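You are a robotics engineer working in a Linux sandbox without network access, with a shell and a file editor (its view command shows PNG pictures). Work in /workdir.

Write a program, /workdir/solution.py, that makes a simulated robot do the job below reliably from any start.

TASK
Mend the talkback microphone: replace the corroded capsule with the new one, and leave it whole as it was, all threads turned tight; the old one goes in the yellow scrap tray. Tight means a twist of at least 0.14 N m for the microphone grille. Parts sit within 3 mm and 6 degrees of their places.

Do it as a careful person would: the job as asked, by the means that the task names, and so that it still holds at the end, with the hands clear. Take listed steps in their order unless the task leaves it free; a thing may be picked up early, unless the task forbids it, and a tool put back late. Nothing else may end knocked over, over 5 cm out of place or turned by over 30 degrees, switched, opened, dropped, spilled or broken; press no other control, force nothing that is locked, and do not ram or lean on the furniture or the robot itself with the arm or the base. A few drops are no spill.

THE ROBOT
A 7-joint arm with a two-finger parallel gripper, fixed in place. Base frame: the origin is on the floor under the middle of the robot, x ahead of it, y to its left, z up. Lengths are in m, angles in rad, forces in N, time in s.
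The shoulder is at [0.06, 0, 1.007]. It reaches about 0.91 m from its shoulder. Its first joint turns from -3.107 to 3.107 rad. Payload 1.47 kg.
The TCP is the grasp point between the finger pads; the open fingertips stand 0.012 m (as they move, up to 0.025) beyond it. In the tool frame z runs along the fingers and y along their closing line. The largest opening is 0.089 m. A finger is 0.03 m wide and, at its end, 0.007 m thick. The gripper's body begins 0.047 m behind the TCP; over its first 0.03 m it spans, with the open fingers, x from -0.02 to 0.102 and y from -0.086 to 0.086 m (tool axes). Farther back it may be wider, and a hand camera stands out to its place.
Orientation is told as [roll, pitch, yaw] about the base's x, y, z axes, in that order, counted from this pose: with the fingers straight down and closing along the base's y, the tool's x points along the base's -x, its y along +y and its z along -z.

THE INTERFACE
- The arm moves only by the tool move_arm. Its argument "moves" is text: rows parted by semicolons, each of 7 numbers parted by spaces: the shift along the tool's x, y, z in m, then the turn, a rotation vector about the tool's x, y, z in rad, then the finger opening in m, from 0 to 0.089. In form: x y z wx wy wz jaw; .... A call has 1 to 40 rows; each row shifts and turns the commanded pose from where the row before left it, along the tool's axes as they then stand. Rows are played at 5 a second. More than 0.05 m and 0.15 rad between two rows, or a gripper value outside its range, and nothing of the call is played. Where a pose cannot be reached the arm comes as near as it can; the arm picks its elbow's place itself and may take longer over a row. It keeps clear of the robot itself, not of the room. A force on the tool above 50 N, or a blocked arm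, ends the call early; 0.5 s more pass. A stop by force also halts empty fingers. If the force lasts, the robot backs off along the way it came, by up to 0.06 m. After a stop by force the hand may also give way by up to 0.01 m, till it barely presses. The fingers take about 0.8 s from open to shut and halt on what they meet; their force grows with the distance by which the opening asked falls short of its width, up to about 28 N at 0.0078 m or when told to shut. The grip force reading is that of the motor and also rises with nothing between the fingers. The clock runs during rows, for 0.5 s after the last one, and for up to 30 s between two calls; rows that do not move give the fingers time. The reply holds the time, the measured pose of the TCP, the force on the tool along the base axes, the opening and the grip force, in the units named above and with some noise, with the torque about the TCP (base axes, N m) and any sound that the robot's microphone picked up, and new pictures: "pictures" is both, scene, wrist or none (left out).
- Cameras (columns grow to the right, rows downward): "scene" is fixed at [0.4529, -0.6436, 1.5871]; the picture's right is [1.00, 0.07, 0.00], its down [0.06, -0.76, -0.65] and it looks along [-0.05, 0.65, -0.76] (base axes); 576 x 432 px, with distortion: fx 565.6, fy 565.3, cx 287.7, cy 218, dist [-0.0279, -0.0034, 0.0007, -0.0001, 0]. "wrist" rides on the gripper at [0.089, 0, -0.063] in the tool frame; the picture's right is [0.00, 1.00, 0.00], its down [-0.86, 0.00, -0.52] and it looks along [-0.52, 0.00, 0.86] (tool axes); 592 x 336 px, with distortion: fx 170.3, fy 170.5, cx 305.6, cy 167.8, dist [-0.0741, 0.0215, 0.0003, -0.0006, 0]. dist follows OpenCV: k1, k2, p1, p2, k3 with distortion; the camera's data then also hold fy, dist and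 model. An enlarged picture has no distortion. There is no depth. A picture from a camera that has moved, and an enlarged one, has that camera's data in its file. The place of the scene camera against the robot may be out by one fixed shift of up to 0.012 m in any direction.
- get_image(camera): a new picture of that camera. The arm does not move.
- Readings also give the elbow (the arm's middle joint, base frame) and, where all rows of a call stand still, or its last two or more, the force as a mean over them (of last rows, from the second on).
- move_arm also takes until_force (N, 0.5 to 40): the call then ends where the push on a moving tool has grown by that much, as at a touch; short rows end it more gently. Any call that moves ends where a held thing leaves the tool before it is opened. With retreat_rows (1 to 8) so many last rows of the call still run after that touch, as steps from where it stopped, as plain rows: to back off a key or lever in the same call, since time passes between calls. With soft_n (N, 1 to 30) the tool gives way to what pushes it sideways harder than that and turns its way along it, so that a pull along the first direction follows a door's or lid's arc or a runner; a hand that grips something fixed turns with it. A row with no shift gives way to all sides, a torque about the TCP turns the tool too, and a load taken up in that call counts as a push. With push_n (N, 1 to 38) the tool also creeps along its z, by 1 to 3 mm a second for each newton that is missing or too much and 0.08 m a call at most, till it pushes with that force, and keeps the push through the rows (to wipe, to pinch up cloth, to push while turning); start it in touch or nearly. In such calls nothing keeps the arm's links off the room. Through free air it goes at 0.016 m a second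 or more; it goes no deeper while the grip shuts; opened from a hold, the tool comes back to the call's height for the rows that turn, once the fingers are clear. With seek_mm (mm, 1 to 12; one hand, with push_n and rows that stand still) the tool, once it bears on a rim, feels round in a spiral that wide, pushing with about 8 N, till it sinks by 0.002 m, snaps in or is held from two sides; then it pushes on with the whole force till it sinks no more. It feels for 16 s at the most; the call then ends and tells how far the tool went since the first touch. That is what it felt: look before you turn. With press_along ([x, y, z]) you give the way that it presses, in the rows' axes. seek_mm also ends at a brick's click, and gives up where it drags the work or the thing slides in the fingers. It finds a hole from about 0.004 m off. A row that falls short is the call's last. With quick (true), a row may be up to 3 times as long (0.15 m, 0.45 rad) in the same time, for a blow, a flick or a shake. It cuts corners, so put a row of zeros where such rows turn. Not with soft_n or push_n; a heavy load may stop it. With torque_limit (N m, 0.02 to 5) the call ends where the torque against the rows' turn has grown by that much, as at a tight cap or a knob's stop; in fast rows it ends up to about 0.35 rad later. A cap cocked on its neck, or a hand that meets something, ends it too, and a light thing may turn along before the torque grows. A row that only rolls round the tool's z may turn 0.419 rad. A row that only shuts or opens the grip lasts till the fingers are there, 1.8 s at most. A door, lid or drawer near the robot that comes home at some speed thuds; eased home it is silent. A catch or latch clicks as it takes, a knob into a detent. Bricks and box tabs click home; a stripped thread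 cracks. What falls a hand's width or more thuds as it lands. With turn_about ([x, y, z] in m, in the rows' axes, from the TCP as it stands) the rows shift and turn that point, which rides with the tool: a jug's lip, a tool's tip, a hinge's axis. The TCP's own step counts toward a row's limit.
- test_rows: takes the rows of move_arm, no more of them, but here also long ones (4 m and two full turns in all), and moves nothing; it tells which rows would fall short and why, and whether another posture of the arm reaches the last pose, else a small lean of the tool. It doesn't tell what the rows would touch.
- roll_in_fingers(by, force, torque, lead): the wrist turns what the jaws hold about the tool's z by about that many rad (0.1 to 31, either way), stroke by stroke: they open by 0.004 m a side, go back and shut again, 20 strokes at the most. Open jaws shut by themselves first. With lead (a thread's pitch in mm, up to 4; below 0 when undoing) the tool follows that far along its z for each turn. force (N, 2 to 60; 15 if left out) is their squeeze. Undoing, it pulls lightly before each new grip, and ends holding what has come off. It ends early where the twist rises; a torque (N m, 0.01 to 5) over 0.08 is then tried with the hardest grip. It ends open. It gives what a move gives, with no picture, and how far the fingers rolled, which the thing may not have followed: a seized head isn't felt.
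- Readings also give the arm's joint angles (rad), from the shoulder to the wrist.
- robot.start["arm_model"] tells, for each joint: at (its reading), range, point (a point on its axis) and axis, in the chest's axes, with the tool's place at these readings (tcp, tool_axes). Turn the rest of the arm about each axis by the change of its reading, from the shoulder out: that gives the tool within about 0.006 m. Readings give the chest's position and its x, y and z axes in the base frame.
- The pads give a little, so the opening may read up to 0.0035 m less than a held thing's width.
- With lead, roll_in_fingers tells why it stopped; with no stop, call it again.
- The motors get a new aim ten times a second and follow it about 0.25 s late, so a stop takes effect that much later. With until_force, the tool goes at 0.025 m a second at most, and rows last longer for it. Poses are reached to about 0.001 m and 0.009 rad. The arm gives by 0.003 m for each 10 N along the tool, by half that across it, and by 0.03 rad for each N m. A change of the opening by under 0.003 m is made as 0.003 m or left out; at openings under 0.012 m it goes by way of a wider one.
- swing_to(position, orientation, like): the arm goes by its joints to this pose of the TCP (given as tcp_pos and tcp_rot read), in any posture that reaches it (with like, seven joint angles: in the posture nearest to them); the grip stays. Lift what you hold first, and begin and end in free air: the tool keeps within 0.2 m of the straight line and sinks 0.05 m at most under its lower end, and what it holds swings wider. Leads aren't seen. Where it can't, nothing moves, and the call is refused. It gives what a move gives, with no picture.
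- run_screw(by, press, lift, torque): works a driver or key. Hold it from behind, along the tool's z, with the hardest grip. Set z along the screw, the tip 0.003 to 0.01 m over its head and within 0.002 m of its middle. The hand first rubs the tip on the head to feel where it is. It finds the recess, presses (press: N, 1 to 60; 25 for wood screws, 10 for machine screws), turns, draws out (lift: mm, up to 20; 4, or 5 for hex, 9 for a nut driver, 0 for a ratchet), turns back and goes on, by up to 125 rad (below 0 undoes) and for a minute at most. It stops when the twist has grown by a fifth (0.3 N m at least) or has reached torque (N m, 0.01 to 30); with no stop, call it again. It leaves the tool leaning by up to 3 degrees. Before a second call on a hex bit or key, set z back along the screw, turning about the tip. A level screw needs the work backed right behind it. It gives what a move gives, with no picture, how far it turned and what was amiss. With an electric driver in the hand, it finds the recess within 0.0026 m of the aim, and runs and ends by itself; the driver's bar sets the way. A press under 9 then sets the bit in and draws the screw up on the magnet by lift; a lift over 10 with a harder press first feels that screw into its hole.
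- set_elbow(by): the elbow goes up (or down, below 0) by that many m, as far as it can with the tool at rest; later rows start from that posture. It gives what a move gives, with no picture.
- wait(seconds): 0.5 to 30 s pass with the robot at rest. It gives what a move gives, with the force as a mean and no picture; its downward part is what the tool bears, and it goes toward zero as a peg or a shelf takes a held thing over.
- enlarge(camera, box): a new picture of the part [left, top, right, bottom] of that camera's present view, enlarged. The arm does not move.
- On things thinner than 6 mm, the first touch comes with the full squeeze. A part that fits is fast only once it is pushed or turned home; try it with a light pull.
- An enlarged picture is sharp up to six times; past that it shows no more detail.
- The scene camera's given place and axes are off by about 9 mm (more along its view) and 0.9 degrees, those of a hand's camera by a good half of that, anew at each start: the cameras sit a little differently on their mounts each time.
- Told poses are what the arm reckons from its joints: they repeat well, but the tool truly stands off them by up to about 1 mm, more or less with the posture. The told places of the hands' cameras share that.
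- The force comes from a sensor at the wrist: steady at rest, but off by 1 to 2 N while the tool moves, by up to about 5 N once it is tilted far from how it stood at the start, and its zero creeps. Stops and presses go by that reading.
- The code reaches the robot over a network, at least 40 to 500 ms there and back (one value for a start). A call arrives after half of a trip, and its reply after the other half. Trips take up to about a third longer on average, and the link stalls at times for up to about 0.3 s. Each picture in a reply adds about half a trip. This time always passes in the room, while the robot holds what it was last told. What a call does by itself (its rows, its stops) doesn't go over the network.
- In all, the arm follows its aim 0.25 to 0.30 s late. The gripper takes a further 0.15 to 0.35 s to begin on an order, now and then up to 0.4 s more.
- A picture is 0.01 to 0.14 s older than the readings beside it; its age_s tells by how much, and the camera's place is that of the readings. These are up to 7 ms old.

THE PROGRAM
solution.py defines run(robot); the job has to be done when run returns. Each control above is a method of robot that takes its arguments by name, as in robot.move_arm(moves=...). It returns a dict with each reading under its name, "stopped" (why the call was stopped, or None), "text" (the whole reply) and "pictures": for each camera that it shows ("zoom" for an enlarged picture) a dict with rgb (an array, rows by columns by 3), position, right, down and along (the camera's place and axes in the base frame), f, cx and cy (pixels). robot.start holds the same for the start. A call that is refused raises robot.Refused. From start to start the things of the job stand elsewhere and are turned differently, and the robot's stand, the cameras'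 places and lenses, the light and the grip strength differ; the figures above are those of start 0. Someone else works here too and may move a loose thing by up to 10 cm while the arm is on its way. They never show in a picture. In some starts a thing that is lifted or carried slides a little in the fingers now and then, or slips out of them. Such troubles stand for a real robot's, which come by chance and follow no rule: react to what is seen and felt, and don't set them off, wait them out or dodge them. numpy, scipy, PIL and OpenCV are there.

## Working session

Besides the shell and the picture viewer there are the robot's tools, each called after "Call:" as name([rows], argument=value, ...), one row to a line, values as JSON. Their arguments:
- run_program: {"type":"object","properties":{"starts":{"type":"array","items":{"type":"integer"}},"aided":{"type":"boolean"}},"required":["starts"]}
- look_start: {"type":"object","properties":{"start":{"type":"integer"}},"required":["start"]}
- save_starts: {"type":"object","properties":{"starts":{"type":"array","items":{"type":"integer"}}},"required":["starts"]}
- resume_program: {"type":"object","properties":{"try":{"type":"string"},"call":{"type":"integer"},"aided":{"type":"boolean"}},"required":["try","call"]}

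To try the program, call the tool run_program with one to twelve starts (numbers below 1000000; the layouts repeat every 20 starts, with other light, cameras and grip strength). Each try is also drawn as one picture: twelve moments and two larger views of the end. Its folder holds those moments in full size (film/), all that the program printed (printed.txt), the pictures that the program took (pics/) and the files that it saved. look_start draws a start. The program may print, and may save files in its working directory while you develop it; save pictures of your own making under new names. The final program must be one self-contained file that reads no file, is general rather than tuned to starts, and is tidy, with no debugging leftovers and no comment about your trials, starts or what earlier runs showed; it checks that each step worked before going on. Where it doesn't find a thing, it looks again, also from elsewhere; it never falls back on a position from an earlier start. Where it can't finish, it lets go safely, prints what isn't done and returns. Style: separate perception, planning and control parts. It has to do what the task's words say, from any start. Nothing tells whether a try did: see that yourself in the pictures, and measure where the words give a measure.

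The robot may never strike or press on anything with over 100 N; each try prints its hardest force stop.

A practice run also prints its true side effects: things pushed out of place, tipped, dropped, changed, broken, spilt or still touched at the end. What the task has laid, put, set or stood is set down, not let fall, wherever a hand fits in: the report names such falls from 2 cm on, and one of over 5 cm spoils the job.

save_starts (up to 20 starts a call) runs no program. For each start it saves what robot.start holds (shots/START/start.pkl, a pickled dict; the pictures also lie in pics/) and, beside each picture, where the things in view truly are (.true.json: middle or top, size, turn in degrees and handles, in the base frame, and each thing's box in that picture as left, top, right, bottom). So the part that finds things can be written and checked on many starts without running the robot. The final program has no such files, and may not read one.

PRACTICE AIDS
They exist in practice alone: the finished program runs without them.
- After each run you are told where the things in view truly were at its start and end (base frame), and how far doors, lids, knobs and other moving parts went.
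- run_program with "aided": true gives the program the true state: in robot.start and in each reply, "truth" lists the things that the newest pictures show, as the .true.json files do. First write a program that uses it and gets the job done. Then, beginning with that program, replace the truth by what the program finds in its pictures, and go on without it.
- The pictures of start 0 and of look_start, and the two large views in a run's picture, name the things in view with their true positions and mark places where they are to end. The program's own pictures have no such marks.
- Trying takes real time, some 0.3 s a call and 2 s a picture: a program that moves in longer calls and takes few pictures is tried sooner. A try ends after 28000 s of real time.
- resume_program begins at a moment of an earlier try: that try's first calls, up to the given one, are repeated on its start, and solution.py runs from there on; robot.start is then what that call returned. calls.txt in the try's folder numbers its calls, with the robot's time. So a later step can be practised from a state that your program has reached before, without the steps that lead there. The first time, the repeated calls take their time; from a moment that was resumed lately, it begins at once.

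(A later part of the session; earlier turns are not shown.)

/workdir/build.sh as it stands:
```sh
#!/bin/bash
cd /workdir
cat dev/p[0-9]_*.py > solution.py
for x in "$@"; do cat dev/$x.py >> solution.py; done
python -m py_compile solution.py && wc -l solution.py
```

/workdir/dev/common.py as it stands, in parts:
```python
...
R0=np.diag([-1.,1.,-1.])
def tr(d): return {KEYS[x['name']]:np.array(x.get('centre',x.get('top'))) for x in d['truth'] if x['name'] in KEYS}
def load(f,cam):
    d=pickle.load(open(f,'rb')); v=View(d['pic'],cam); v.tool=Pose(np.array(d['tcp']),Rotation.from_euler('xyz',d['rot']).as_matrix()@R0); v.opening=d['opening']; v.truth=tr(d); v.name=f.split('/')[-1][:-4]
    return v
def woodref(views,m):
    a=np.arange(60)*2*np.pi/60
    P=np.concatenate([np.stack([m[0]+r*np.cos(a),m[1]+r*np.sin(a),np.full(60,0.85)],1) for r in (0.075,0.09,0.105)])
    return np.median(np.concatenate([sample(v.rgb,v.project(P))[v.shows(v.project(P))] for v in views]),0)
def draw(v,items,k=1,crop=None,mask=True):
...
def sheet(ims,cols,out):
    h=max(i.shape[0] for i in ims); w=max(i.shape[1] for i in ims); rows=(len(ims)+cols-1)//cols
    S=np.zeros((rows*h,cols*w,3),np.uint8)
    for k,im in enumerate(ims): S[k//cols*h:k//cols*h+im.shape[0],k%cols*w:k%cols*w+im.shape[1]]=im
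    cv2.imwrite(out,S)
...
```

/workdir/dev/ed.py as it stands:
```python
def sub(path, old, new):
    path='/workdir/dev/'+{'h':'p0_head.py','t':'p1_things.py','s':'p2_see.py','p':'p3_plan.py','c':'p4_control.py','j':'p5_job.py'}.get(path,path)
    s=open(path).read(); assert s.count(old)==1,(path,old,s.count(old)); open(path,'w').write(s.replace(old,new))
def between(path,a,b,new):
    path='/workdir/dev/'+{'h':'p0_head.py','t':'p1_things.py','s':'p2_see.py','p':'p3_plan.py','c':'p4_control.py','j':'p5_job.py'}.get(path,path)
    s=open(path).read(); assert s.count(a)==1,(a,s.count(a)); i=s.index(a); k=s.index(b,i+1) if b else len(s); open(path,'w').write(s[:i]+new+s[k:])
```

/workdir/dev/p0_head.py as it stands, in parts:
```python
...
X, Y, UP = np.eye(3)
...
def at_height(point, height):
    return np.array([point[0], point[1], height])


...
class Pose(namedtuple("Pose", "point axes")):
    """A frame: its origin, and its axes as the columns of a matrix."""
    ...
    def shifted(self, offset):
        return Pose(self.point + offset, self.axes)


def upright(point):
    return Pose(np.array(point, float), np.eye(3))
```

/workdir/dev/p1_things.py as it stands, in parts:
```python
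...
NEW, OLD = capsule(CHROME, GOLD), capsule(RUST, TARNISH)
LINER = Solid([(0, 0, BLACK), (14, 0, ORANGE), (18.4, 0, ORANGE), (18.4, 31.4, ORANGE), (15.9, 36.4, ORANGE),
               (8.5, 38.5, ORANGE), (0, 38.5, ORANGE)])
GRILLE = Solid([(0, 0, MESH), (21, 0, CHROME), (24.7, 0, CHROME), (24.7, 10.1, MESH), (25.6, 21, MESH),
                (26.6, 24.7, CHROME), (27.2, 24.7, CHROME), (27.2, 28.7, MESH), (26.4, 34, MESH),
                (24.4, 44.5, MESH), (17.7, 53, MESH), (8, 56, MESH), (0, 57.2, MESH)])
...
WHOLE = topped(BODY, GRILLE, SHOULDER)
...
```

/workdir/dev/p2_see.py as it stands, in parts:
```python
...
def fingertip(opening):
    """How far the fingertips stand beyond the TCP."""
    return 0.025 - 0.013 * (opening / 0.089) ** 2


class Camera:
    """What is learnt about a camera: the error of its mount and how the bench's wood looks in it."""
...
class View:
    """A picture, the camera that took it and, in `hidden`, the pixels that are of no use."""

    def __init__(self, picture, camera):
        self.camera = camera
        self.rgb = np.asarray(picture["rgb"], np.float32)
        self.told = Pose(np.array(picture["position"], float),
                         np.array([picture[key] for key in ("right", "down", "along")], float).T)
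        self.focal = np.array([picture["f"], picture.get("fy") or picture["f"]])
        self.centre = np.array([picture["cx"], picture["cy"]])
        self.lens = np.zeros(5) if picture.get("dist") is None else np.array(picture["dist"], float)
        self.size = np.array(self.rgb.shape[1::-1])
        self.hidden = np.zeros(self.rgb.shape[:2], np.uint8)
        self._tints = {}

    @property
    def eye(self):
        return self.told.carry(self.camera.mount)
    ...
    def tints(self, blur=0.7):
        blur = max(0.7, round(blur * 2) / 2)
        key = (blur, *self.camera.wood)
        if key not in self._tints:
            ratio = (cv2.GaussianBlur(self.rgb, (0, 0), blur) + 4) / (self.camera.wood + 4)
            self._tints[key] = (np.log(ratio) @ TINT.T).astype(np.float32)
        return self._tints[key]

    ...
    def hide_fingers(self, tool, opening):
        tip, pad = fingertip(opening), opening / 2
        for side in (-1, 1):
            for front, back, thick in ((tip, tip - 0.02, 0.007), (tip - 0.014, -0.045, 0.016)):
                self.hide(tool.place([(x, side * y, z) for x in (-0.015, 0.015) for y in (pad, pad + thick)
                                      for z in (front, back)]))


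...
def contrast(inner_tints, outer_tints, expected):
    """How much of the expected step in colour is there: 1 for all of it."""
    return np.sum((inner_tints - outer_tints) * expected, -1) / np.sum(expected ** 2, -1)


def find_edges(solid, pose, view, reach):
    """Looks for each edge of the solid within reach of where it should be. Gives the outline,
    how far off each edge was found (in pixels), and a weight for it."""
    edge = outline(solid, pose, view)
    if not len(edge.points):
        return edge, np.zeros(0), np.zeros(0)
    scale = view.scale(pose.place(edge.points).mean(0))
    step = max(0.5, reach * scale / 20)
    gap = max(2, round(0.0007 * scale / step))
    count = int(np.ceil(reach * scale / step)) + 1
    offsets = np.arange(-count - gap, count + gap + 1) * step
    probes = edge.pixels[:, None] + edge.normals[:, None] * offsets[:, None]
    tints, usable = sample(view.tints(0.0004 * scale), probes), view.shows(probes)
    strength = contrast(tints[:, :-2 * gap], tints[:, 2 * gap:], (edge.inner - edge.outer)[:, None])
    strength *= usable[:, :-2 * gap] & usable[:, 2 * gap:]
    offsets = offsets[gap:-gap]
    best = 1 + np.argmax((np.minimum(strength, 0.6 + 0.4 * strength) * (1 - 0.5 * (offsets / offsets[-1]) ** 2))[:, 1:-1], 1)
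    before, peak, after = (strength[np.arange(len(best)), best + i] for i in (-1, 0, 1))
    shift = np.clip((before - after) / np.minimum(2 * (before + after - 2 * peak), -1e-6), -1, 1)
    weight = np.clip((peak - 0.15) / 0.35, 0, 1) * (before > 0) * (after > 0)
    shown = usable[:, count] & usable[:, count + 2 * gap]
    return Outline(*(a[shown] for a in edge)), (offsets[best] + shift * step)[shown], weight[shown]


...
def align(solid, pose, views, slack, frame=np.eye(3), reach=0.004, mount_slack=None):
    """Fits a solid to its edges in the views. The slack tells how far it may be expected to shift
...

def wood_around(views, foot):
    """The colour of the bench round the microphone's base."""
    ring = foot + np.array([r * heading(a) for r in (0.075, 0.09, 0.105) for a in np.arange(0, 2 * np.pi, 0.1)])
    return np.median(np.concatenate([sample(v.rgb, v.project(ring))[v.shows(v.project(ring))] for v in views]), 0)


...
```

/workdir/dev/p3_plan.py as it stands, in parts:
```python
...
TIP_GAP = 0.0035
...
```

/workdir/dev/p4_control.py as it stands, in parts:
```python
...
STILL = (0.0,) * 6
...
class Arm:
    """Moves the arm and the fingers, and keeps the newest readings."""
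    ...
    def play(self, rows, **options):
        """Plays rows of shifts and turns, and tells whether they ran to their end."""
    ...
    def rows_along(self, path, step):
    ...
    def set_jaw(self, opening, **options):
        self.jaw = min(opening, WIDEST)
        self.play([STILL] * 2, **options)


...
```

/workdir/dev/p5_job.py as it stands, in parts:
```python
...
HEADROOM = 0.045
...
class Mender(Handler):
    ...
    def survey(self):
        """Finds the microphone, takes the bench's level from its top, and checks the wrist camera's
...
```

View /workdir/tmp/a.png

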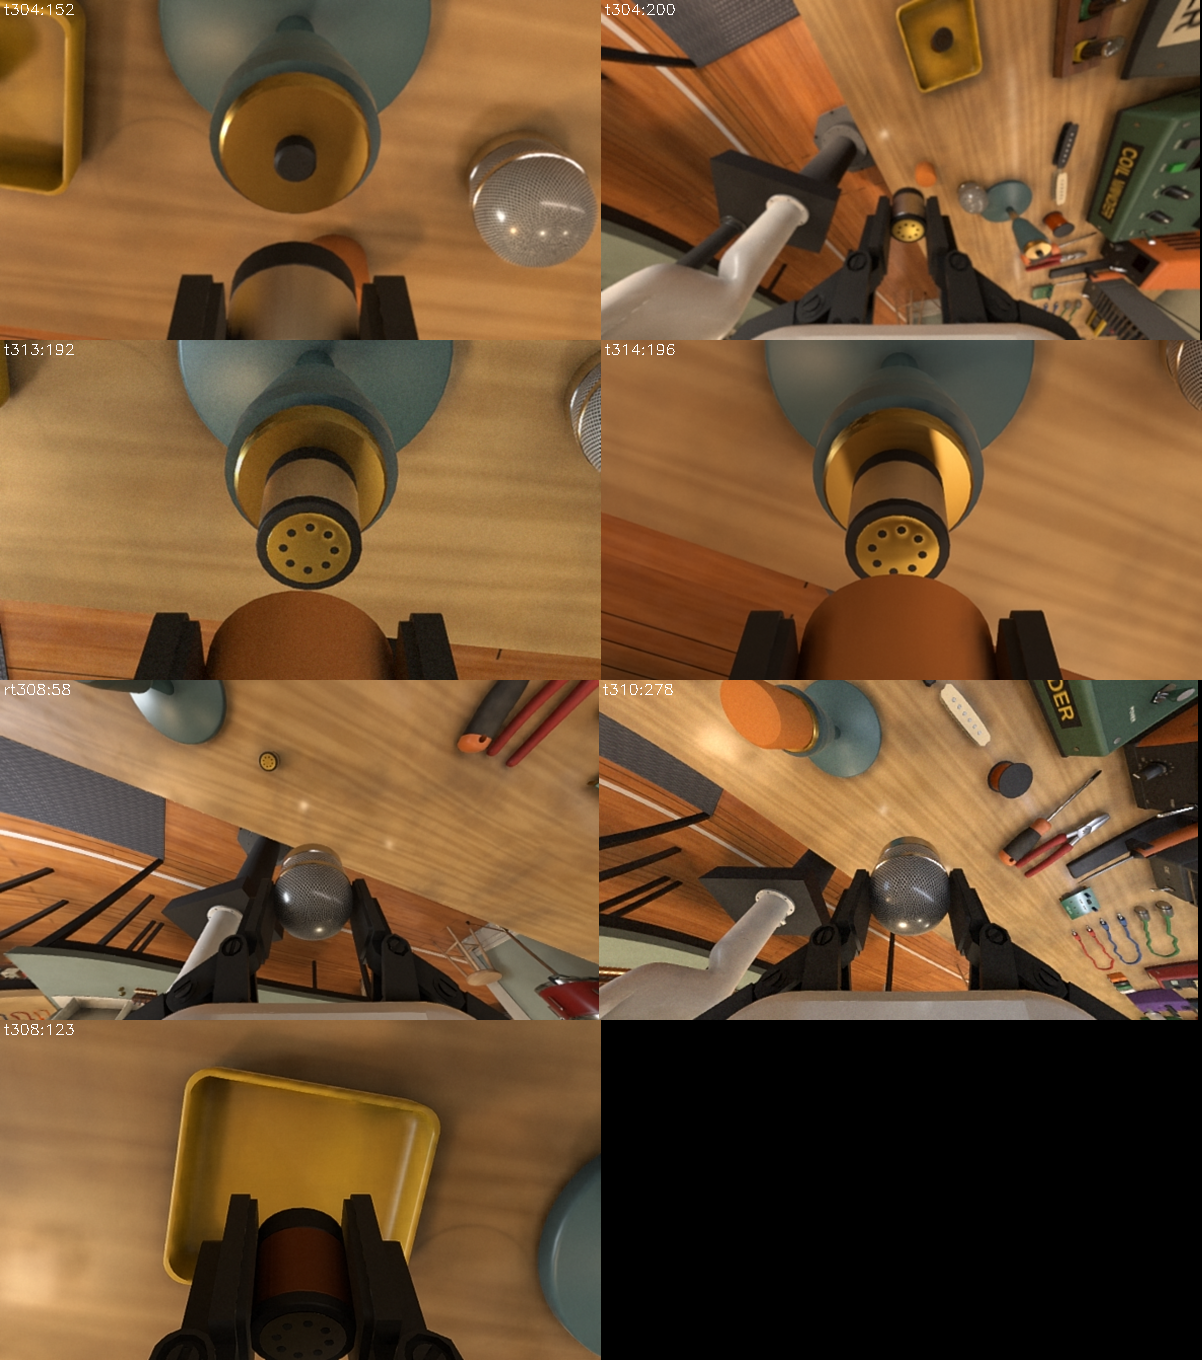

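```bash
cd /workdir && sed -n '186,200p' runs/023_start313/calls.txt | cut -c1-150; grep -n "^#18[0-9]\|^#19[0-2]" runs/023_start313/log.txt | cut -c1-170
cat > dev/exp2.py <<'E'


import pickle
def run(robot):
    arm = Arm(robot); arm.jaw = 0.0346
    n=[0]
    def peek(tag):
        o = robot.enlarge(camera="wrist", box=[255,130,355,280])
        pickle.dump(dict(pic=dict(o['pictures']['zoom']),tcp=arm.tool.point,opening=arm.opening),open('%03d_x.pkl'%n[0],'wb')); n[0]+=1
        T={x['name']:x for x in o['truth']}
        f=T.get('foam liner'); c=T.get('new capsule')
        print(tag, arm.tool.point.round(4), 'o%.4f g%.1f Fz%.1f'%(arm.opening,arm.squeeze,arm.lift), f and (f['centre'],f['yaw'],f.get('tilt')), c and c['centre'], (arm.stop or '')[:50])
    peek('start')
    print(list(robot.enlarge(camera="wrist", box=[255,130,355,280])['truth'][0].items()))
    for i in range(9):
        arm.play([(0,0,0.003,0,0,0)]+[STILL]*2); peek('down')
E
./build.sh exp2
```

```text
186 388.9 s move_arm
187 390.8 s move_arm
188 392.4 s move_arm
189 394.4 s move_arm
190 397.2 s move_arm
191 400.2 s move_arm
192 400.5 s enlarge
193 403.3 s move_arm
194 404.6 s move_arm
195 405.8 s move_arm
196 407.0 s move_arm
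197 408.2 s move_arm
198 409.5 s move_arm
199 410.9 s move_arm
200 412.4 s move_arm
274:#180 visit.inspect.look_at.close_up [271, 96, 335, 164] 
276:#181 fetch.pick.look.wide  
279:#182 t379 fetch.pick.travel.follow p[0.2788, -0.4266, 1.0701] r[0.0, -0.0, 2.64] F[-0.2, 0.1, 0.3] Tz0.01 o0.0604 g0.1 j-0.59  
280:#183 t383 fetch.pick.travel.follow p[0.2792, -0.4272, 0.9341] r[0.0, -0.0, 2.64] F[-0.2, -0.2, 0.0] Tz0.01 o0.0604 g0.1 j-0.62  
281:#184 fetch.pick.look_at.close_up [262, 133, 338, 218] 
283:#185 t387 mount.fetch.pick.lower p[0.2793, -0.4267, 0.8753] r[0.0, 0.01, 2.65] F[-0.2, 0.1, 0.2] Tz0.01 o0.0604 g0.0 j-0.67  
284:#186 t389 fetch.pick.close_on.set_jaw p[0.2793, -0.4266, 0.8752] r[0.0, 0.01, 2.65] F[-0.4, 0.1, 0.2] Tz0.01 o0.0348 g1.3 j-0.67  
285:#187 t391 fetch.pick.grip_across.set_jaw p[0.2793, -0.4267, 0.8751] r[0.0, 0.01, 2.65] F[-0.3, 0.1, 0.2] Tz0.01 o0.0488 g0.0 j-0.67  
286:#188 t392 fetch.pick.grip_across.roll p[0.2792, -0.4272, 0.8752] r[-0.01, 0.0, 1.07] F[-0.4, 0.1, 0.0] Tz0.00 o0.0488 g0.1 j0.88  
287:#189 t394 pick.grip_across.close_on.set_jaw p[0.2795, -0.4271, 0.8753] r[-0.01, 0.0, 1.08] F[-0.6, -0.1, 0.2] Tz0.01 o0.0340 g0.7 j0.88  
288:#190 t397 pick.hold.rise.follow p[0.2798, -0.4277, 1.0692] r[-0.01, 0.0, 1.08] F[-0.3, 0.0, -0.2] Tz0.02 o0.0340 g1.1 j0.97  
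289:#191 t400 face_microphone.hover.travel.follow p[0.4848, -0.3324, 1.0705] r[-0.01, 0.0, 2.48] F[0.0, -0.3, 0.1] Tz0.01 o0.0340 g1.1 j-0.05  
290:#192 g.offer.face_microphone.close_up [266, 124, 337, 210] 
1530 solution.py
```

Call:
resume_program(try="023_start313", call=197, aided=true)

```text
start 313: the program ran to its end; ended at 426 s after 20 calls; force stops 0; side effects: mic foam is still touched; picture: runs/024_start313/film.png
truly, at the start (base frame, m): talkback microphone middle [0.485, -0.333, 0.916], turned 153.0 degrees; new capsule middle [0.417, -0.538, 0.865], turned 78.0 degrees; microphone grille middle [0.485, -0.333, 0.996], turned 153.0 degrees; yellow scrap tray top [0.615, -0.205, 0.854], turned -135.0 degrees; copper wire spool middle [0.442, -0.633, 0.87], turned -45.0 degrees; pickup bobbin middle [0.516, -0.559, 0.858], turned 49.0 degrees; pickup bobbin middle [0.587, -0.488, 0.858], turned 35.0 degrees; cross screwdriver middle [0.375, -0.728, 0.865], turned -35.0 degrees
truly, at the end (base frame, m): talkback microphone middle [0.485, -0.333, 0.916], turned 153.0 degrees; foam liner middle [0.485, -0.333, 1.002], turned -135.0 degrees; microphone grille middle [0.385, -0.427, 0.878], turned 152.0 degrees; corroded capsule middle [0.605, -0.2, 0.869], turned 168.0 degrees; yellow scrap tray top [0.615, -0.205, 0.854], turned -135.0 degrees; yellow scrap tray middle [0.615, -0.205, 0.862], turned -135.0 degrees; pickup bobbin middle [0.587, -0.488, 0.858], turned 35.0 degrees; vacuum tube middle [0.694, -0.381, 0.884], turned -135.0 degrees; vacuum tube middle [0.726, -0.349, 0.884], turned -135.0 degrees; pickup bobbin middle [0.516, -0.559, 0.858], turned 49.0 degrees; tube holder block middle [0.742, -0.332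, 0.86], turned -45.0 degrees; vacuum tube middle [0.759, -0.316, 0.884], turned -135.0 degrees; pickup winder reset button middle [0.66, -0.568, 0.924], slid to -0.0 (shut 0.0, open 0.003); pickup winder start button middle [0.631, -0.596, 0.924], slid to -0.0 (shut 0.0, open 0.003); tube tester test button middle [0.764, -0.474, 0.934], slid to -0.0 (shut 0.0, open 0.003); copper wire spool middle [0.442, -0.633, 0.87], turned -45.0 degrees
truly, parts that move: pickup winder reset button slides from 0 (shut) to 3 (open) mm: -0 at the start, -0 to -0 on the way, -0 at the end; pickup winder start button slides from 0 (shut) to 3 (open) mm: -0 at the start, -0 to -0 on the way, -0 at the end; tube tester test button slides from 0 (shut) to 3 (open) mm: -0 at the start, -0 to -0 on the way, -0 at the end; pickup winder turns knob turns from 0 (shut) to 270 (open) degrees: 0 at the start, 0 to 0 on the way, 0 at the end; pickup winder speed knob turns from 0 (shut) to 270 (open) degrees: 0 at the start, 0 to 0 on the way, 0 at the end; pickup winder power switch turns from 0 (shut) to 50 (open) degrees: -0 at the start, -0 to -0 on the way, -0 at the end; tube tester heater knob turns from 0 (shut) to 270 (open) degrees: 0 at the start, 0 to 0 on the way, 0 at the end; tube tester power switch turns from 0 (shut) to 50 (open) degrees: -0 at the start, -0 to -0 on the way, -0 at the end
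start [ 0.4849 -0.3338  1.035 ] o0.0340 g1.3 Fz-0.1 ([0.485, -0.333, 1.029], -134.0, 0) [0.485, -0.333, 0.99] 
[('name', 'talkback microphone'), ('centre', [0.485, -0.333, 0.916]), ('size', [0.116, 0.116, 0.132]), ('yaw', 153.0), ('tilt', 0), ('foot_top_z', [0.85, 0.982])]
down [ 0.4848 -0.3336  1.0325] o0.0340 g0.9 Fz-0.1 ([0.485, -0.333, 1.026], -134.0, 0) [0.485, -0.333, 0.99] 
down [ 0.485  -0.3337  1.0295] o0.0337 g1.0 Fz-0.1 ([0.485, -0.333, 1.023], -135.0, 0) [0.485, -0.333, 0.99] 
down [ 0.4848 -0.3337  1.026 ] o0.0367 g5.1 Fz0.0 ([0.485, -0.333, 1.02], -135.0, 0) [0.485, -0.333, 0.99] 
down [ 0.485  -0.3337  1.0232] o0.0367 g7.8 Fz-0.2 ([0.485, -0.333, 1.017], -135.0, 0) [0.485, -0.333, 0.99] 
down [ 0.4848 -0.3337  1.0205] o0.0367 g7.9 Fz-0.3 ([0.485, -0.333, 1.014], -135.0, 0) [0.485, -0.333, 0.99] 
down [ 0.4851 -0.3336  1.0174] o0.0367 g8.5 Fz-0.3 ([0.485, -0.333, 1.011], -135.0, 0) [0.485, -0.333, 0.99] 
down [ 0.4848 -0.3336  1.0144] o0.0367 g7.9 Fz-0.1 ([0.485, -0.333, 1.008], -135.0, 0) [0.485, -0.333, 0.99] 
down [ 0.4849 -0.3338  1.0109] o0.0367 g7.6 Fz-0.4 ([0.485, -0.333, 1.005], -135.0, 0) [0.485, -0.333, 0.99] 
down [ 0.4851 -0.3338  1.0078] o0.0367 g7.8 Fz-0.0 ([0.485, -0.333, 1.002], -135.0, 0) [0.485, -0.333, 0.99]
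```

```bash
cd /workdir && cat > dev/exp2.py <<'E'


import pickle
def run(robot):
    arm = Arm(robot); arm.jaw = 0.0346
    n=[0]
    def peek(tag):
        o = robot.enlarge(camera="wrist", box=[255,130,355,280])
        pickle.dump(dict(pic=dict(o['pictures']['zoom']),tcp=arm.tool.point,opening=arm.opening),open('%03d_x.pkl'%n[0],'wb')); n[0]+=1
        T={x['name']:x for x in o['truth']}
        f=T.get('foam liner')
        print(tag, arm.tool.point.round(4), 'o%.4f g%.1f Fz%.1f'%(arm.opening,arm.squeeze,arm.lift), f and (f['centre'],f['yaw'],f.get('tilt')), (arm.stop or '')[:50])
    peek('start')
    arm.set_jaw(0.0346); peek('shut')
    arm.set_jaw(0.0346); peek('shut')
    for i in range(4):
        arm.play([(0,0,-0.02,0,0,0)]+[STILL]*2); peek('up')
E
./build.sh exp2
```

```text
1531 solution.py
```

Call:
resume_program(try="023_start304", call=291, aided=true)

```text
start 304: the program ran to its end; ended at 549 s after 13 calls; force stops 0; side effects: mic foam is still touched; picture: runs/025_start304/film.png
truly, at the start (base frame, m): talkback microphone middle [0.555, -0.341, 0.916], turned -139.0 degrees; new capsule middle [0.383, -0.482, 0.865], turned 45.0 degrees; microphone grille middle [0.555, -0.341, 0.996], turned -139.0 degrees; yellow scrap tray top [0.615, -0.205, 0.854], turned -135.0 degrees
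truly, at the end (base frame, m): talkback microphone middle [0.434, -0.478, 0.916], turned -137.0 degrees; foam liner middle [0.43, -0.282, 0.949], turned -177.0 degrees; new capsule middle [0.434, -0.478, 0.99], turned -129.0 degrees; microphone grille middle [0.426, -0.387, 0.878], turned 80.0 degrees; corroded capsule middle [0.617, -0.204, 0.869], turned 10.0 degrees; yellow scrap tray top [0.615, -0.205, 0.854], turned -135.0 degrees; yellow scrap tray middle [0.615, -0.205, 0.862], turned -135.0 degrees; pickup bobbin middle [0.587, -0.488, 0.858], turned 35.0 degrees; vacuum tube middle [0.694, -0.381, 0.884], turned -135.0 degrees; pickup bobbin middle [0.516, -0.558, 0.858], turned 49.0 degrees; vacuum tube middle [0.726, -0.348, 0.884], turned -135.0 degrees; tube holder block middle [0.743, -0.332, 0.86], turned -45.0 degrees; vacuum tube middle [0.759, -0.316, 0.884], turned -135.0 degrees; copper wire spool middle [0.442, -0.633, 0.87], turned -45.0 degrees; pickup winder reset button middle [0.66, -0.568, 0.924], slid to -0.0 (shut 0.0, open 0.003); vacuum tube middle [0.791, -0.283, 0.884], turned -135.0 degrees
truly, parts that move: tube tester test button slides from 0 (shut) to 3 (open) mm: -0 at the start, -0 to -0 on the way, -0 at the end; pickup winder reset button slides from 0 (shut) to 3 (open) mm: -0 at the start, -0 to -0 on the way, -0 at the end; pickup winder start button slides from 0 (shut) to 3 (open) mm: -0 at the start, -0 to -0 on the way, -0 at the end; tube tester heater knob turns from 0 (shut) to 270 (open) degrees: 0 at the start, 0 to 0 on the way, 0 at the end; pickup winder turns knob turns from 0 (shut) to 270 (open) degrees: 0 at the start, 0 to 0 on the way, 0 at the end; pickup winder speed knob turns from 0 (shut) to 270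 (open) degrees: 0 at the start, 0 to 0 on the way, 0 at the end; soldering station heat knob turns from 0 (shut) to 270 (open) degrees: 0 at the start, 0 to 0 on the way, 0 at the end; pickup winder faceplate turns from 0 (shut) to 360 (open) degrees: 0 at the start, 0 to 0 on the way, 0 at the end
start [ 0.43   -0.2825  0.8768] o0.0413 g1.7 Fz0.5 ([0.43, -0.282, 0.869], -177.0, 0) stopped in row 2: the held thing left the tool; th
shut [ 0.4301 -0.2826  0.877 ] o0.0372 g0.1 Fz0.5 ([0.43, -0.282, 0.869], -177.0, 0) 
shut [ 0.4301 -0.2826  0.8771] o0.0348 g1.2 Fz0.5 ([0.43, -0.282, 0.869], -177.0, 0) 
up [ 0.4305 -0.2825  0.8968] o0.0348 g1.0 Fz0.2 ([0.43, -0.283, 0.889], -177.0, 0) 
up [ 0.4297 -0.2822  0.917 ] o0.0348 g1.0 Fz0.2 ([0.43, -0.282, 0.909], -177.0, 0) 
up [ 0.43   -0.2824  0.9366] o0.0348 g1.1 Fz0.4 ([0.43, -0.282, 0.929], -177.0, 0) 
up [ 0.4297 -0.2825  0.9572] o0.0348 g1.5 Fz0.2 ([0.43, -0.282, 0.949], -177.0, 0)
```

```bash
cd /workdir && ls runs | tail -4 && cat > dev/exp2.py <<'E'


import pickle
def run(robot):
    arm = Arm(robot); arm.jaw = 0.0346
    n=[0]
    def peek(tag):
        o = robot.enlarge(camera="wrist", box=[255,130,355,280])
        pickle.dump(dict(pic=dict(o['pictures']['zoom']),tcp=arm.tool.point,opening=arm.opening),open('%03d_x.pkl'%n[0],'wb')); n[0]+=1
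        T={x['name']:x for x in o['truth']}
        f=T.get('foam liner')
        print(tag, arm.tool.point.round(4), 'o%.4f g%.1f Fz%.1f'%(arm.opening,arm.squeeze,arm.lift), f and (f['centre'],f['yaw'],f.get('tilt')), (arm.stop or '')[:50], arm.sounds)
    peek('start')
    for i in range(6):
        arm.play(arm.rows_along([arm.tool.shifted(0.02*UP)],0.021)+[STILL]*2); peek('up')
E
./build.sh exp2
```

```text
023_start314
023_start315
024_start313
025_start304
1529 solution.py
```

Call:
resume_program(try="023_start304", call=310, aided=true)

```text
start 304: the program ran to its end; ended at 584 s after 13 calls; force stops 0; side effects: mic foam is still touched; picture: runs/026_start304/film.png
truly, at the start (base frame, m): talkback microphone middle [0.555, -0.341, 0.916], turned -139.0 degrees; new capsule middle [0.383, -0.482, 0.865], turned 45.0 degrees; microphone grille middle [0.555, -0.341, 0.996], turned -139.0 degrees; yellow scrap tray top [0.615, -0.205, 0.854], turned -135.0 degrees
truly, at the end (base frame, m): talkback microphone middle [0.434, -0.478, 0.916], turned -137.0 degrees; foam liner middle [0.402, -0.258, 0.967], turned -136.0 degrees; microphone grille middle [0.426, -0.387, 0.878], turned 80.0 degrees; corroded capsule middle [0.617, -0.204, 0.869], turned 10.0 degrees; yellow scrap tray top [0.615, -0.205, 0.854], turned -135.0 degrees; yellow scrap tray middle [0.615, -0.205, 0.862], turned -135.0 degrees; pickup bobbin middle [0.587, -0.488, 0.858], turned 35.0 degrees; vacuum tube middle [0.694, -0.381, 0.884], turned -135.0 degrees; pickup bobbin middle [0.516, -0.558, 0.858], turned 49.0 degrees; vacuum tube middle [0.726, -0.348, 0.884], turned -135.0 degrees; tube holder block middle [0.743, -0.332, 0.86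], turned -45.0 degrees; vacuum tube middle [0.759, -0.316, 0.884], turned -135.0 degrees; vacuum tube middle [0.791, -0.283, 0.884], turned -135.0 degrees; pickup winder reset button middle [0.66, -0.568, 0.924], slid to -0.0 (shut 0.0, open 0.003); pickup winder start button middle [0.632, -0.596, 0.924], slid to -0.0 (shut 0.0, open 0.003); tube tester test button middle [0.764, -0.473, 0.934], slid to -0.0 (shut 0.0, open 0.003)
truly, parts that move: pickup winder reset button slides from 0 (shut) to 3 (open) mm: -0 at the start, -0 to -0 on the way, -0 at the end; pickup winder start button slides from 0 (shut) to 3 (open) mm: -0 at the start, -0 to -0 on the way, -0 at the end; pickup winder turns knob turns from 0 (shut) to 270 (open) degrees: 0 at the start, 0 to 0 on the way, 0 at the end; pickup winder speed knob turns from 0 (shut) to 270 (open) degrees: 0 at the start, 0 to 0 on the way, 0 at the end; tube tester test button slides from 0 (shut) to 3 (open) mm: -0 at the start, -0 to -0 on the way, -0 at the end
start [ 0.4109 -0.2656  0.8798] o0.0355 g1.2 Fz0.1 ([0.404, -0.259, 0.868], -136.0, 90)  
up [ 0.4108 -0.2653  0.8988] o0.0348 g1.3 Fz0.0 ([0.403, -0.257, 0.868], -137.0, 90)  
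up [ 0.4109 -0.2656  0.9194] o0.0348 g1.4 Fz0.1 ([0.403, -0.257, 0.887], -136.0, 90)  
up [ 0.4103 -0.2652  0.9391] o0.0348 g0.4 Fz-0.2 ([0.402, -0.257, 0.907], -136.0, 90)  
up [ 0.4104 -0.2654  0.9589] o0.0348 g0.8 Fz-0.1 ([0.402, -0.257, 0.927], -136.0, 90)  
up [ 0.4104 -0.2661  0.9789] o0.0348 g0.0 Fz-0.1 ([0.403, -0.258, 0.947], -136.0, 90)  
up [ 0.4102 -0.2658  0.9989] o0.0348 g0.1 Fz0.2 ([0.402, -0.258, 0.967], -136.0, 90)
```

```bash
cd /workdir && sed -i 's/    peek(.start.)/    peek("start"); arm.set_jaw(0.031); peek("firm"); arm.set_jaw(0.031); peek("firm")/' dev/exp2.py && cat >> dev/exp2.py <<'E'
    for j in (0.027,0.023,0.015):
        arm.set_jaw(j); peek('jaw %.3f'%j)
E
./build.sh exp2; grep -h -A3 "strip.take_off.seize.lower" runs/023_start30[5679]/log.txt | grep -v "g2[0-9]\.[0-9] " | cut -c1-190 | grep "close_on\|hold"
```

```text
1531 solution.py
#73 t165 take_off.seize.close_on.set_jaw p[0.6306, -0.1941, 1.0011] r[0.0, -0.0, 2.81] F[-0.3, -0.1, -0.2] Tz0.01 o0.0370 g6.4 j-0.11  
#74 t166 take_off.hold.rise.follow p[0.6302, -0.194, 1.0689] r[0.0, -0.0, 2.81] F[-0.5, -0.2, -0.2] Tz0.00 o0.0370 g6.4 j-0.10  
#73 t184 take_off.seize.close_on.set_jaw p[0.4527, -0.213, 0.999] r[-0.0, 0.0, 2.65] F[-0.3, 0.4, 0.3] Tz0.01 o0.0367 g4.1 j-0.00  
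#74 t185 take_off.hold.rise.follow p[0.4523, -0.2128, 1.07] r[-0.0, -0.0, 2.65] F[0.1, -0.1, 0.0] Tz0.00 o0.0367 g4.0 j0.00  
#73 t186 take_off.seize.close_on.set_jaw p[0.5517, -0.2299, 1.0012] r[-0.0, 0.0, 2.71] F[-0.0, 0.2, 0.4] Tz0.02 o0.0363 g4.7 j-0.04  
#74 t188 take_off.hold.rise.follow p[0.5511, -0.2293, 1.0686] r[-0.0, 0.0, 2.71] F[-0.1, 0.1, 0.1] Tz0.02 o0.0363 g4.6 j-0.04  
#73 t164 take_off.seize.close_on.set_jaw p[0.6152, -0.1949, 0.9992] r[0.0, -0.0, 2.81] F[0.2, -0.5, 0.6] Tz0.00 o0.0370 g6.3 j-0.04  
#74 t165 take_off.hold.rise.follow p[0.6149, -0.1949, 1.0698] r[0.0, -0.0, 2.8] F[-0.1, -0.3, -0.1] Tz-0.01 o0.0370 g6.6 j-0.04  
```

Call:
resume_program(try="023_start304", call=310, aided=true)

```text
start 304: the program ran to its end; ended at 591 s after 23 calls; force stops 0; side effects: mic foam is still touched; picture: runs/027_start304/film.png
truly, at the start (base frame, m): talkback microphone middle [0.555, -0.341, 0.916], turned -139.0 degrees; new capsule middle [0.383, -0.482, 0.865], turned 45.0 degrees; microphone grille middle [0.555, -0.341, 0.996], turned -139.0 degrees; yellow scrap tray top [0.615, -0.205, 0.854], turned -135.0 degrees
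truly, at the end (base frame, m): talkback microphone middle [0.434, -0.478, 0.916], turned -137.0 degrees; foam liner middle [0.404, -0.259, 0.986], turned -137.0 degrees; microphone grille middle [0.426, -0.387, 0.878], turned 80.0 degrees; corroded capsule middle [0.617, -0.204, 0.869], turned 10.0 degrees; yellow scrap tray top [0.615, -0.205, 0.854], turned -135.0 degrees; yellow scrap tray middle [0.615, -0.205, 0.862], turned -135.0 degrees; pickup bobbin middle [0.587, -0.488, 0.858], turned 35.0 degrees; vacuum tube middle [0.694, -0.381, 0.884], turned -135.0 degrees; pickup bobbin middle [0.516, -0.558, 0.858], turned 49.0 degrees; vacuum tube middle [0.726, -0.348, 0.884], turned -135.0 degrees; tube holder block middle [0.743, -0.332, 0.86], turned -45.0 degrees; vacuum tube middle [0.759, -0.316, 0.884], turned -135.0 degrees; vacuum tube middle [0.791, -0.283, 0.884], turned -135.0 degrees; pickup winder reset button middle [0.66, -0.568, 0.924], slid to -0.0 (shut 0.0, open 0.003); pickup winder start button middle [0.632, -0.596, 0.924], slid to -0.0 (shut 0.0, open 0.003); tube tester test button middle [0.764, -0.473, 0.934], slid to -0.0 (shut 0.0, open 0.003)
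truly, parts that move: pickup winder reset button slides from 0 (shut) to 3 (open) mm: -0 at the start, -0 to -0 on the way, -0 at the end; pickup winder start button slides from 0 (shut) to 3 (open) mm: -0 at the start, -0 to -0 on the way, -0 at the end; tube tester test button slides from 0 (shut) to 3 (open) mm: -0 at the start, -0 to -0 on the way, -0 at the end
start [ 0.4109 -0.2656  0.8798] o0.0355 g1.2 Fz0.1 ([0.404, -0.259, 0.868], -136.0, 90)  
firm [ 0.411  -0.2657  0.88  ] o0.0315 g2.8 Fz1.2 ([0.404, -0.259, 0.868], -136.0, 90)  
firm [ 0.411  -0.2657  0.8798] o0.0315 g2.1 Fz2.7 ([0.404, -0.259, 0.868], -136.0, 90)  
up [ 0.4104 -0.2651  0.8985] o0.0315 g2.4 Fz0.4 ([0.404, -0.258, 0.887], -136.0, 90)  
up [ 0.4109 -0.2655  0.9183] o0.0315 g2.3 Fz0.0 ([0.404, -0.259, 0.907], -136.0, 90)  
up [ 0.4107 -0.2653  0.9388] o0.0315 g2.4 Fz-0.1 ([0.404, -0.259, 0.927], -136.0, 90)  
up [ 0.4104 -0.2653  0.9591] o0.0315 g2.7 Fz0.1 ([0.404, -0.259, 0.947], -136.0, 90)  
up [ 0.4107 -0.2654  0.9789] o0.0315 g2.4 Fz0.1 ([0.404, -0.259, 0.967], -136.0, 90)  
up [ 0.4104 -0.2661  0.9991] o0.0315 g2.0 Fz-0.1 ([0.404, -0.259, 0.987], -136.0, 90)  
jaw 0.027 [ 0.4104 -0.2661  0.999 ] o0.0285 g5.1 Fz-0.4 ([0.404, -0.259, 0.987], -136.0, 90)  
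jaw 0.023 [ 0.4104 -0.2661  0.999 ] o0.0260 g8.7 Fz-0.3 ([0.404, -0.259, 0.986], -137.0, 90)  
jaw 0.015 [ 0.4104 -0.2661  0.999 ] o0.0227 g18.6 Fz-0.4 ([0.404, -0.259, 0.986], -137.0, 90)
```

```bash
cd /workdir && cat > dev/exp2.py <<'E'


import pickle
def run(robot):
    arm = Arm(robot); arm.jaw = 0.0346
    def peek(tag):
        o = robot.enlarge(camera="wrist", box=[255,130,355,280])
        T={x['name']:x for x in o['truth']}
        f=T.get('foam liner')
        print(tag, arm.tool.point.round(4), 'o%.4f g%.1f Fz%.1f'%(arm.opening,arm.squeeze,arm.lift), f and (f['centre'],f['yaw'],f.get('tilt')), (arm.stop or '')[:50], arm.sounds)
    arm.set_jaw(0.0308); peek('firm')
    for i in range(11):
        arm.play([(0,0,0.003,0,0,0)]+[STILL]*2); peek('down')
    arm.set_jaw(0.05); peek('open')
E
./build.sh exp2
```

```text
1528 solution.py
```

Call:
resume_program(try="023_start313", call=197, aided=true)

```text
start 313: the program ran to its end; ended at 435 s after 26 calls; force stops 0; side effects: none; picture: runs/028_start313/film.png
truly, at the start (base frame, m): talkback microphone middle [0.485, -0.333, 0.916], turned 153.0 degrees; new capsule middle [0.417, -0.538, 0.865], turned 78.0 degrees; microphone grille middle [0.485, -0.333, 0.996], turned 153.0 degrees; yellow scrap tray top [0.615, -0.205, 0.854], turned -135.0 degrees; copper wire spool middle [0.442, -0.633, 0.87], turned -45.0 degrees; pickup bobbin middle [0.516, -0.559, 0.858], turned 49.0 degrees; pickup bobbin middle [0.587, -0.488, 0.858], turned 35.0 degrees; cross screwdriver middle [0.375, -0.728, 0.865], turned -35.0 degrees
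truly, at the end (base frame, m): talkback microphone middle [0.485, -0.333, 0.916], turned 153.0 degrees; foam liner middle [0.485, -0.334, 0.994], turned -137.0 degrees; microphone grille middle [0.385, -0.427, 0.878], turned 152.0 degrees; corroded capsule middle [0.605, -0.2, 0.869], turned 168.0 degrees; yellow scrap tray top [0.615, -0.205, 0.854], turned -135.0 degrees; yellow scrap tray middle [0.615, -0.205, 0.862], turned -135.0 degrees; pickup bobbin middle [0.587, -0.488, 0.858], turned 35.0 degrees; vacuum tube middle [0.694, -0.381, 0.884], turned -135.0 degrees; vacuum tube middle [0.726, -0.349, 0.884], turned -135.0 degrees; pickup bobbin middle [0.516, -0.559, 0.858], turned 49.0 degrees; tube holder block middle [0.742, -0.332, 0.86], turned -45.0 degrees; vacuum tube middle [0.759, -0.316, 0.884], turned -135.0 degrees; pickup winder reset button middle [0.66, -0.568, 0.924], slid to -0.0 (shut 0.0, open 0.003); pickup winder start button middle [0.631, -0.596, 0.924], slid to -0.0 (shut 0.0, open 0.003); tube tester test button middle [0.764, -0.474, 0.934], slid to -0.0 (shut 0.0, open 0.003); copper wire spool middle [0.442, -0.633, 0.87], turned -45.0 degrees
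truly, parts that move: pickup winder reset button slides from 0 (shut) to 3 (open) mm: -0 at the start, -0 to -0 on the way, -0 at the end; pickup winder start button slides from 0 (shut) to 3 (open) mm: -0 at the start, -0 to -0 on the way, -0 at the end; tube tester test button slides from 0 (shut) to 3 (open) mm: -0 at the start, -0 to -0 on the way, -0 at the end
firm [ 0.485  -0.3337  1.0354] o0.0308 g1.8 Fz-0.0 ([0.485, -0.333, 1.028], -135.0, 0)  
down [ 0.4851 -0.3337  1.0324] o0.0308 g2.5 Fz-0.2 ([0.485, -0.333, 1.025], -135.0, 0)  
down [ 0.4849 -0.3336  1.0305] o0.0308 g2.6 Fz2.6 ([0.485, -0.333, 1.024], -135.0, 0)  
down [ 0.4849 -0.3336  1.0268] o0.0364 g17.7 Fz0.8 ([0.485, -0.333, 1.025], -136.0, 0)  
down [ 0.4852 -0.3338  1.0232] o0.0364 g17.3 Fz0.2 ([0.485, -0.333, 1.021], -136.0, 0)  
down [ 0.4852 -0.334   1.0207] o0.0364 g16.9 Fz0.0 ([0.485, -0.333, 1.019], -136.0, 0)  
down [ 0.4852 -0.334   1.0177] o0.0364 g17.2 Fz0.1 ([0.485, -0.333, 1.016], -136.0, 0)  
down [ 0.4852 -0.3341  1.0148] o0.0364 g16.9 Fz0.1 ([0.485, -0.333, 1.013], -136.0, 0)  
down [ 0.485  -0.3337  1.0111] o0.0364 g17.0 Fz-0.2 ([0.485, -0.333, 1.009], -136.0, 0)  
down [ 0.4851 -0.334   1.0083] o0.0364 g17.0 Fz0.1 ([0.485, -0.333, 1.006], -136.0, 0)  
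down [ 0.4851 -0.334   1.0052] o0.0364 g17.5 Fz0.0 ([0.485, -0.333, 1.003], -136.0, 0)  
down [ 0.4854 -0.3341  1.0022] o0.0364 g17.3 Fz0.1 ([0.485, -0.333, 1.0], -136.0, 0)  
open [ 0.4854 -0.3342  1.0023] o0.0503 g0.0 Fz0.1 ([0.485, -0.334, 0.994], -137.0, 0)
```

```bash
cd /workdir && cat dev/t12.py | head -30; for r in 023_start308 023_start310 023_start304 023_start314 023_start305; do echo $r; grep -n "park.look.wide\|discard.inspect" runs/$r/log.txt | cut -c1-60 | tr '\n' ';'; echo; done
```

```text
from common import *
def calib2(run):
    cam=Camera(); fs=sorted(glob.glob(run+'/*survey.pkl')); vs=[load(f,cam) for f in fs]
    vs=[v for v in vs if abs(v.told.point[0]-0.45)>0.03 or v.told.point[2]<1.4]
    wide=[v for v in vs if v.focal[0]<200]; zs=[v for v in vs if v.focal[0]>200 and v.told.point[2]<1.3][:4]
    m=wide[0].truth['mic']; cam.wood=woodref(wide,m)
    for v in zs: v.hide_fingers(v.tool,v.opening)
    p=upright(at_height(m,0.85))
    for r in (0.012,0.005): p=align(WHOLE,p,zs,[0.01,0.01,0,0,0,0],reach=r,mount_slack=[0.005]*3+[0.01]*3).pose
    return cam
if __name__=='__main__':
  for run in sorted(glob.glob('/workdir/runs/019_*')):
    cam=calib2(run); out=[]
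    for f in sorted(glob.glob(run+'/*inspect.pkl')):
        v=load(f,cam)
        if v.tool.point[2]>0.89: continue
        v.hide_fingers(v.tool,v.opening)
        s={48:NEW,61:LINER,60:LINER,78:GRILLE,79:GRILLE}[round(v.opening*1000)] if round(v.opening*1000) in (48,60,61,78,79) else NEW
        p=upright(at_height(v.tool.point,0.85)); r=[]
        for off in ((0,0),(0.008,0),(-0.008,0),(0,0.008),(0.06,0)):
            ft=align(s,p.shifted(v.tool.axes@[*off,0]),[v],[0.002,0.002,0,0,0,0]); r.append('%.2f'%ft.match)
            if off==(0,0): r.append(str((v.tool.local(ft.pose.point)[:2]*1000).round(1)))
        out.append('%s h%.0f %s'%(v.name[:3],s.height*1000,' '.join(r)))
    print(run[-8:]); print('\n'.join(out[:5]))
023_start308
77:#58 clear_hand.park.look.wide  ;86:#64 clear_hand.park.look.wide  ;121:#84 strip.park.look.wide  ;164:#111 discard.inspect.look_at.close_up [237, 124, 384, 25;173:#117 discard.inspect.look_at.close_up [235, 124, 384, 25;182:#123 discard.inspect.look_at.close_up [235, 124, 383, 25;191:#129 discard.inspect.look_at.close_up [235, 124, 384, 25;198:#133 clear_hand.park.look.wide  ;249:#164 discard.inspect.look_at.close_up [235, 124, 383, 25;258:#170 discard.inspect.look_at.close_up [227, 96, 386, 235;
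023_start310
74:#56 strip.park.look.wide  ;109:#76 strip.park.look.wide  ;152:#103 discard.inspect.look_at.close_up [232, 117, 379, 25;161:#109 discard.inspect.look_at.close_up [211, 56, 394, 204;400:#278 clear_hand.park.look.wide  ;
023_start304
74:#56 strip.park.look.wide  ;109:#76 strip.park.look.wide  ;154:#104 discard.inspect.look_at.close_up [221, 94, 384, 237;284:#198 clear_hand.park.look.wide  ;290:#200 clear_hand.park.look.wide  ;
023_start314
74:#56 strip.park.look.wide  ;109:#76 strip.park.look.wide  ;153:#103 discard.inspect.look_at.close_up [223, 95, 389, 234;309:#203 clear_hand.park.look.wide  ;
023_start305
74:#56 strip.park.look.wide  ;109:#76 strip.park.look.wide  ;152:#103 discard.inspect.look_at.close_up [240, 126, 378, 25;161:#109 discard.inspect.look_at.close_up [232, 100, 380, 23;
```

```bash
cd /workdir/dev && cp -r /workdir/dev /workdir/dev_bak2 && python3 - <<'E'
from ed import *
sub('s','''    """A picture, the camera that took it and, in `hidden`, the pixels that are of no use."""
''','''    """A picture, the camera that took it and, in `hidden`, the pixels that are of no use.
    Unless `over_wood` is cleared, things in it are taken to stand out against the bench."""
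''')
sub('s','''        self._tints = {}

    @property
    def eye''','''        self.over_wood = True
        self._tints = {}

    @property
    def eye''')
sub('s','''    strength = contrast(tints[:, :-2 * gap], tints[:, 2 * gap:], (edge.inner - edge.outer)[:, None])
''','''    strength = contrast(tints[:, :-2 * gap], tints[:, 2 * gap:], (edge.inner - edge.outer)[:, None])
    if not view.over_wood:
        strength = np.linalg.norm(tints[:, :-2 * gap] - tints[:, 2 * gap:], axis=-1) / 0.5
''')
sub('s','''def wood_around(''','''def in_fingers(solid, pose, tool, view):
    """Fits a held solid that may have slid down from its pose, or tipped between the pads."""
    view.over_wood = False
    frame = np.c_[np.cross(tool.axes[:, 1], UP), tool.axes[:, 1], UP]
    return [align(solid, pose.shifted(-drop * UP), [view], [0.0007, 0, 0.003, 0, 0.08, 0], frame, 0.003)
            for drop in np.arange(-0.004, 0.034, 0.004)]


def wood_around(''')
E
cat > t14.py <<'E'
from common import *
def calib3(run):
    cam=Camera(); fs=sorted(glob.glob(run+'/*survey.pkl'))
    raw=[pickle.load(open(f,'rb')) for f in fs]
    vs=[load2(f,cam) for f in fs]
    vs=[v for v in vs if v.told.point[2]<1.4]
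    wide=[v for v in vs if v.focal[0]<200]; zs=[v for v in vs if v.focal[0]>200][:4]
    m=zs[0].tool.point; cam.wood=woodref(wide,m)
    for v in zs: v.hide_fingers(v.tool,v.opening)
    p=upright(at_height(m,zs[0].tool.point[2]-WHOLE.height-HEADROOM))
    for r in (0.012,0.005): p=align(WHOLE,p,zs,[0.01,0.01,0,0,0,0],reach=r,mount_slack=[0.005]*3+[0.01]*3).pose
    cam.mic=p
    return cam
def load2(f,cam):
    d=pickle.load(open(f,'rb')); d['truth']=d['truth'] or []
    v=View(d['pic'],cam); v.tool=Pose(np.array(d['tcp']),Rotation.from_euler('xyz',d['rot']).as_matrix()@R0); v.opening=d['opening']; v.truth=tr(d); v.raw=d['truth']; v.name=f.split('/')[-1][:-4]; v.tag=d['tag']
    return v
if __name__=='__main__':
  ims=[]
  for run,ns in (('023_start308',[(58,GRILLE),(84,LINER),(133,OLD)]),('023_start310',[(56,GRILLE),(278,GRILLE),(76,LINER)]),('023_start304',[(56,GRILLE),(200,NEW),(76,LINER)]),('023_start314',[(203,LINER)]),('023_start313',[(202,LINER),(56,GRILLE)])):
    cam=calib3('/workdir/runs/'+run)
    for n,s in ns:
        v=load2(glob.glob('/workdir/runs/%s/%03d_*.pkl'%(run,n))[0],cam); v.hide_fingers(v.tool,v.opening)
        p=upright(v.tool.point-UP*(TIP_GAP+fingertip(2*s.radius)))
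        fits=in_fingers(s,p,v.tool,v); b=max(fits,key=lambda f:f.match)
        print(run[-3:],n,' '.join('%.0f:%.2f'%(1000*(p.point-f.pose.point)[2],f.match) for f in fits),'| n',b.edges,'lean %.2f'%b.pose.lean)
        ims.append(draw(v,[(s,b.pose)],3,(245,135,365,275)))
  sheet(ims,4,'/workdir/tmp/a.png')
E
python3 t14.py
```

```text
308 58 -3:0.33 0:0.28 4:0.10 8:0.08 11:0.25 16:0.38 20:0.18 27:0.84 27:0.76 30:0.36 | n 100 lean 0.05
308 84 -3:0.13 -0:0.98 0:0.94 8:0.01 13:0.15 16:0.06 20:0.07 24:0.03 28:0.02 32:0.03 | n 54 lean 0.01
308 133 -4:0.28 -1:0.28 6:0.28 9:0.27 11:0.30 16:0.28 19:0.21 25:0.12 27:0.08 33:0.15 | n 149 lean 0.00
310 56 -4:0.20 3:0.77 4:0.74 7:0.34 12:0.35 16:0.28 20:0.23 24:0.17 28:0.15 31:0.07 | n 81 lean 0.03
310 278 -5:0.23 1:0.16 5:0.22 8:0.29 12:0.29 17:0.21 21:0.48 24:0.62 27:0.22 33:0.26 | n 93 lean 0.02
310 76 -3:0.09 1:0.41 3:0.49 8:0.27 11:0.16 16:0.09 20:0.08 24:0.10 28:0.07 32:0.07 | n 53 lean 0.02
304 56 -3:0.53 -1:0.61 2:0.55 8:0.20 12:0.17 16:0.12 21:0.09 24:0.13 28:0.04 32:0.01 | n 76 lean 0.03
304 200 -4:0.14 -1:0.11 5:0.21 9:0.42 12:0.51 15:0.44 19:0.25 24:0.11 29:0.15 32:0.26 | n 151 lean 0.03
304 76 -4:0.08 -0:0.76 0:0.76 8:0.02 12:0.01 17:0.13 20:0.11 24:0.07 28:0.03 32:0.05 | n 51 lean 0.00
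314 203 -2:0.17 -1:0.11 7:0.35 9:0.76 12:0.32 16:0.16 20:0.10 24:0.16 28:0.20 31:0.12 | n 56 lean 0.02
313 202 -3:0.44 -1:0.48 4:0.29 7:0.23 12:0.28 17:0.24 21:0.32 24:0.31 27:0.16 32:0.11 | n 51 lean 0.00
313 56 -4:0.22 1:0.72 2:0.65 9:0.32 11:0.25 15:0.21 20:0.10 24:0.13 26:0.13 32:0.05 | n 83 lean 0.04
```

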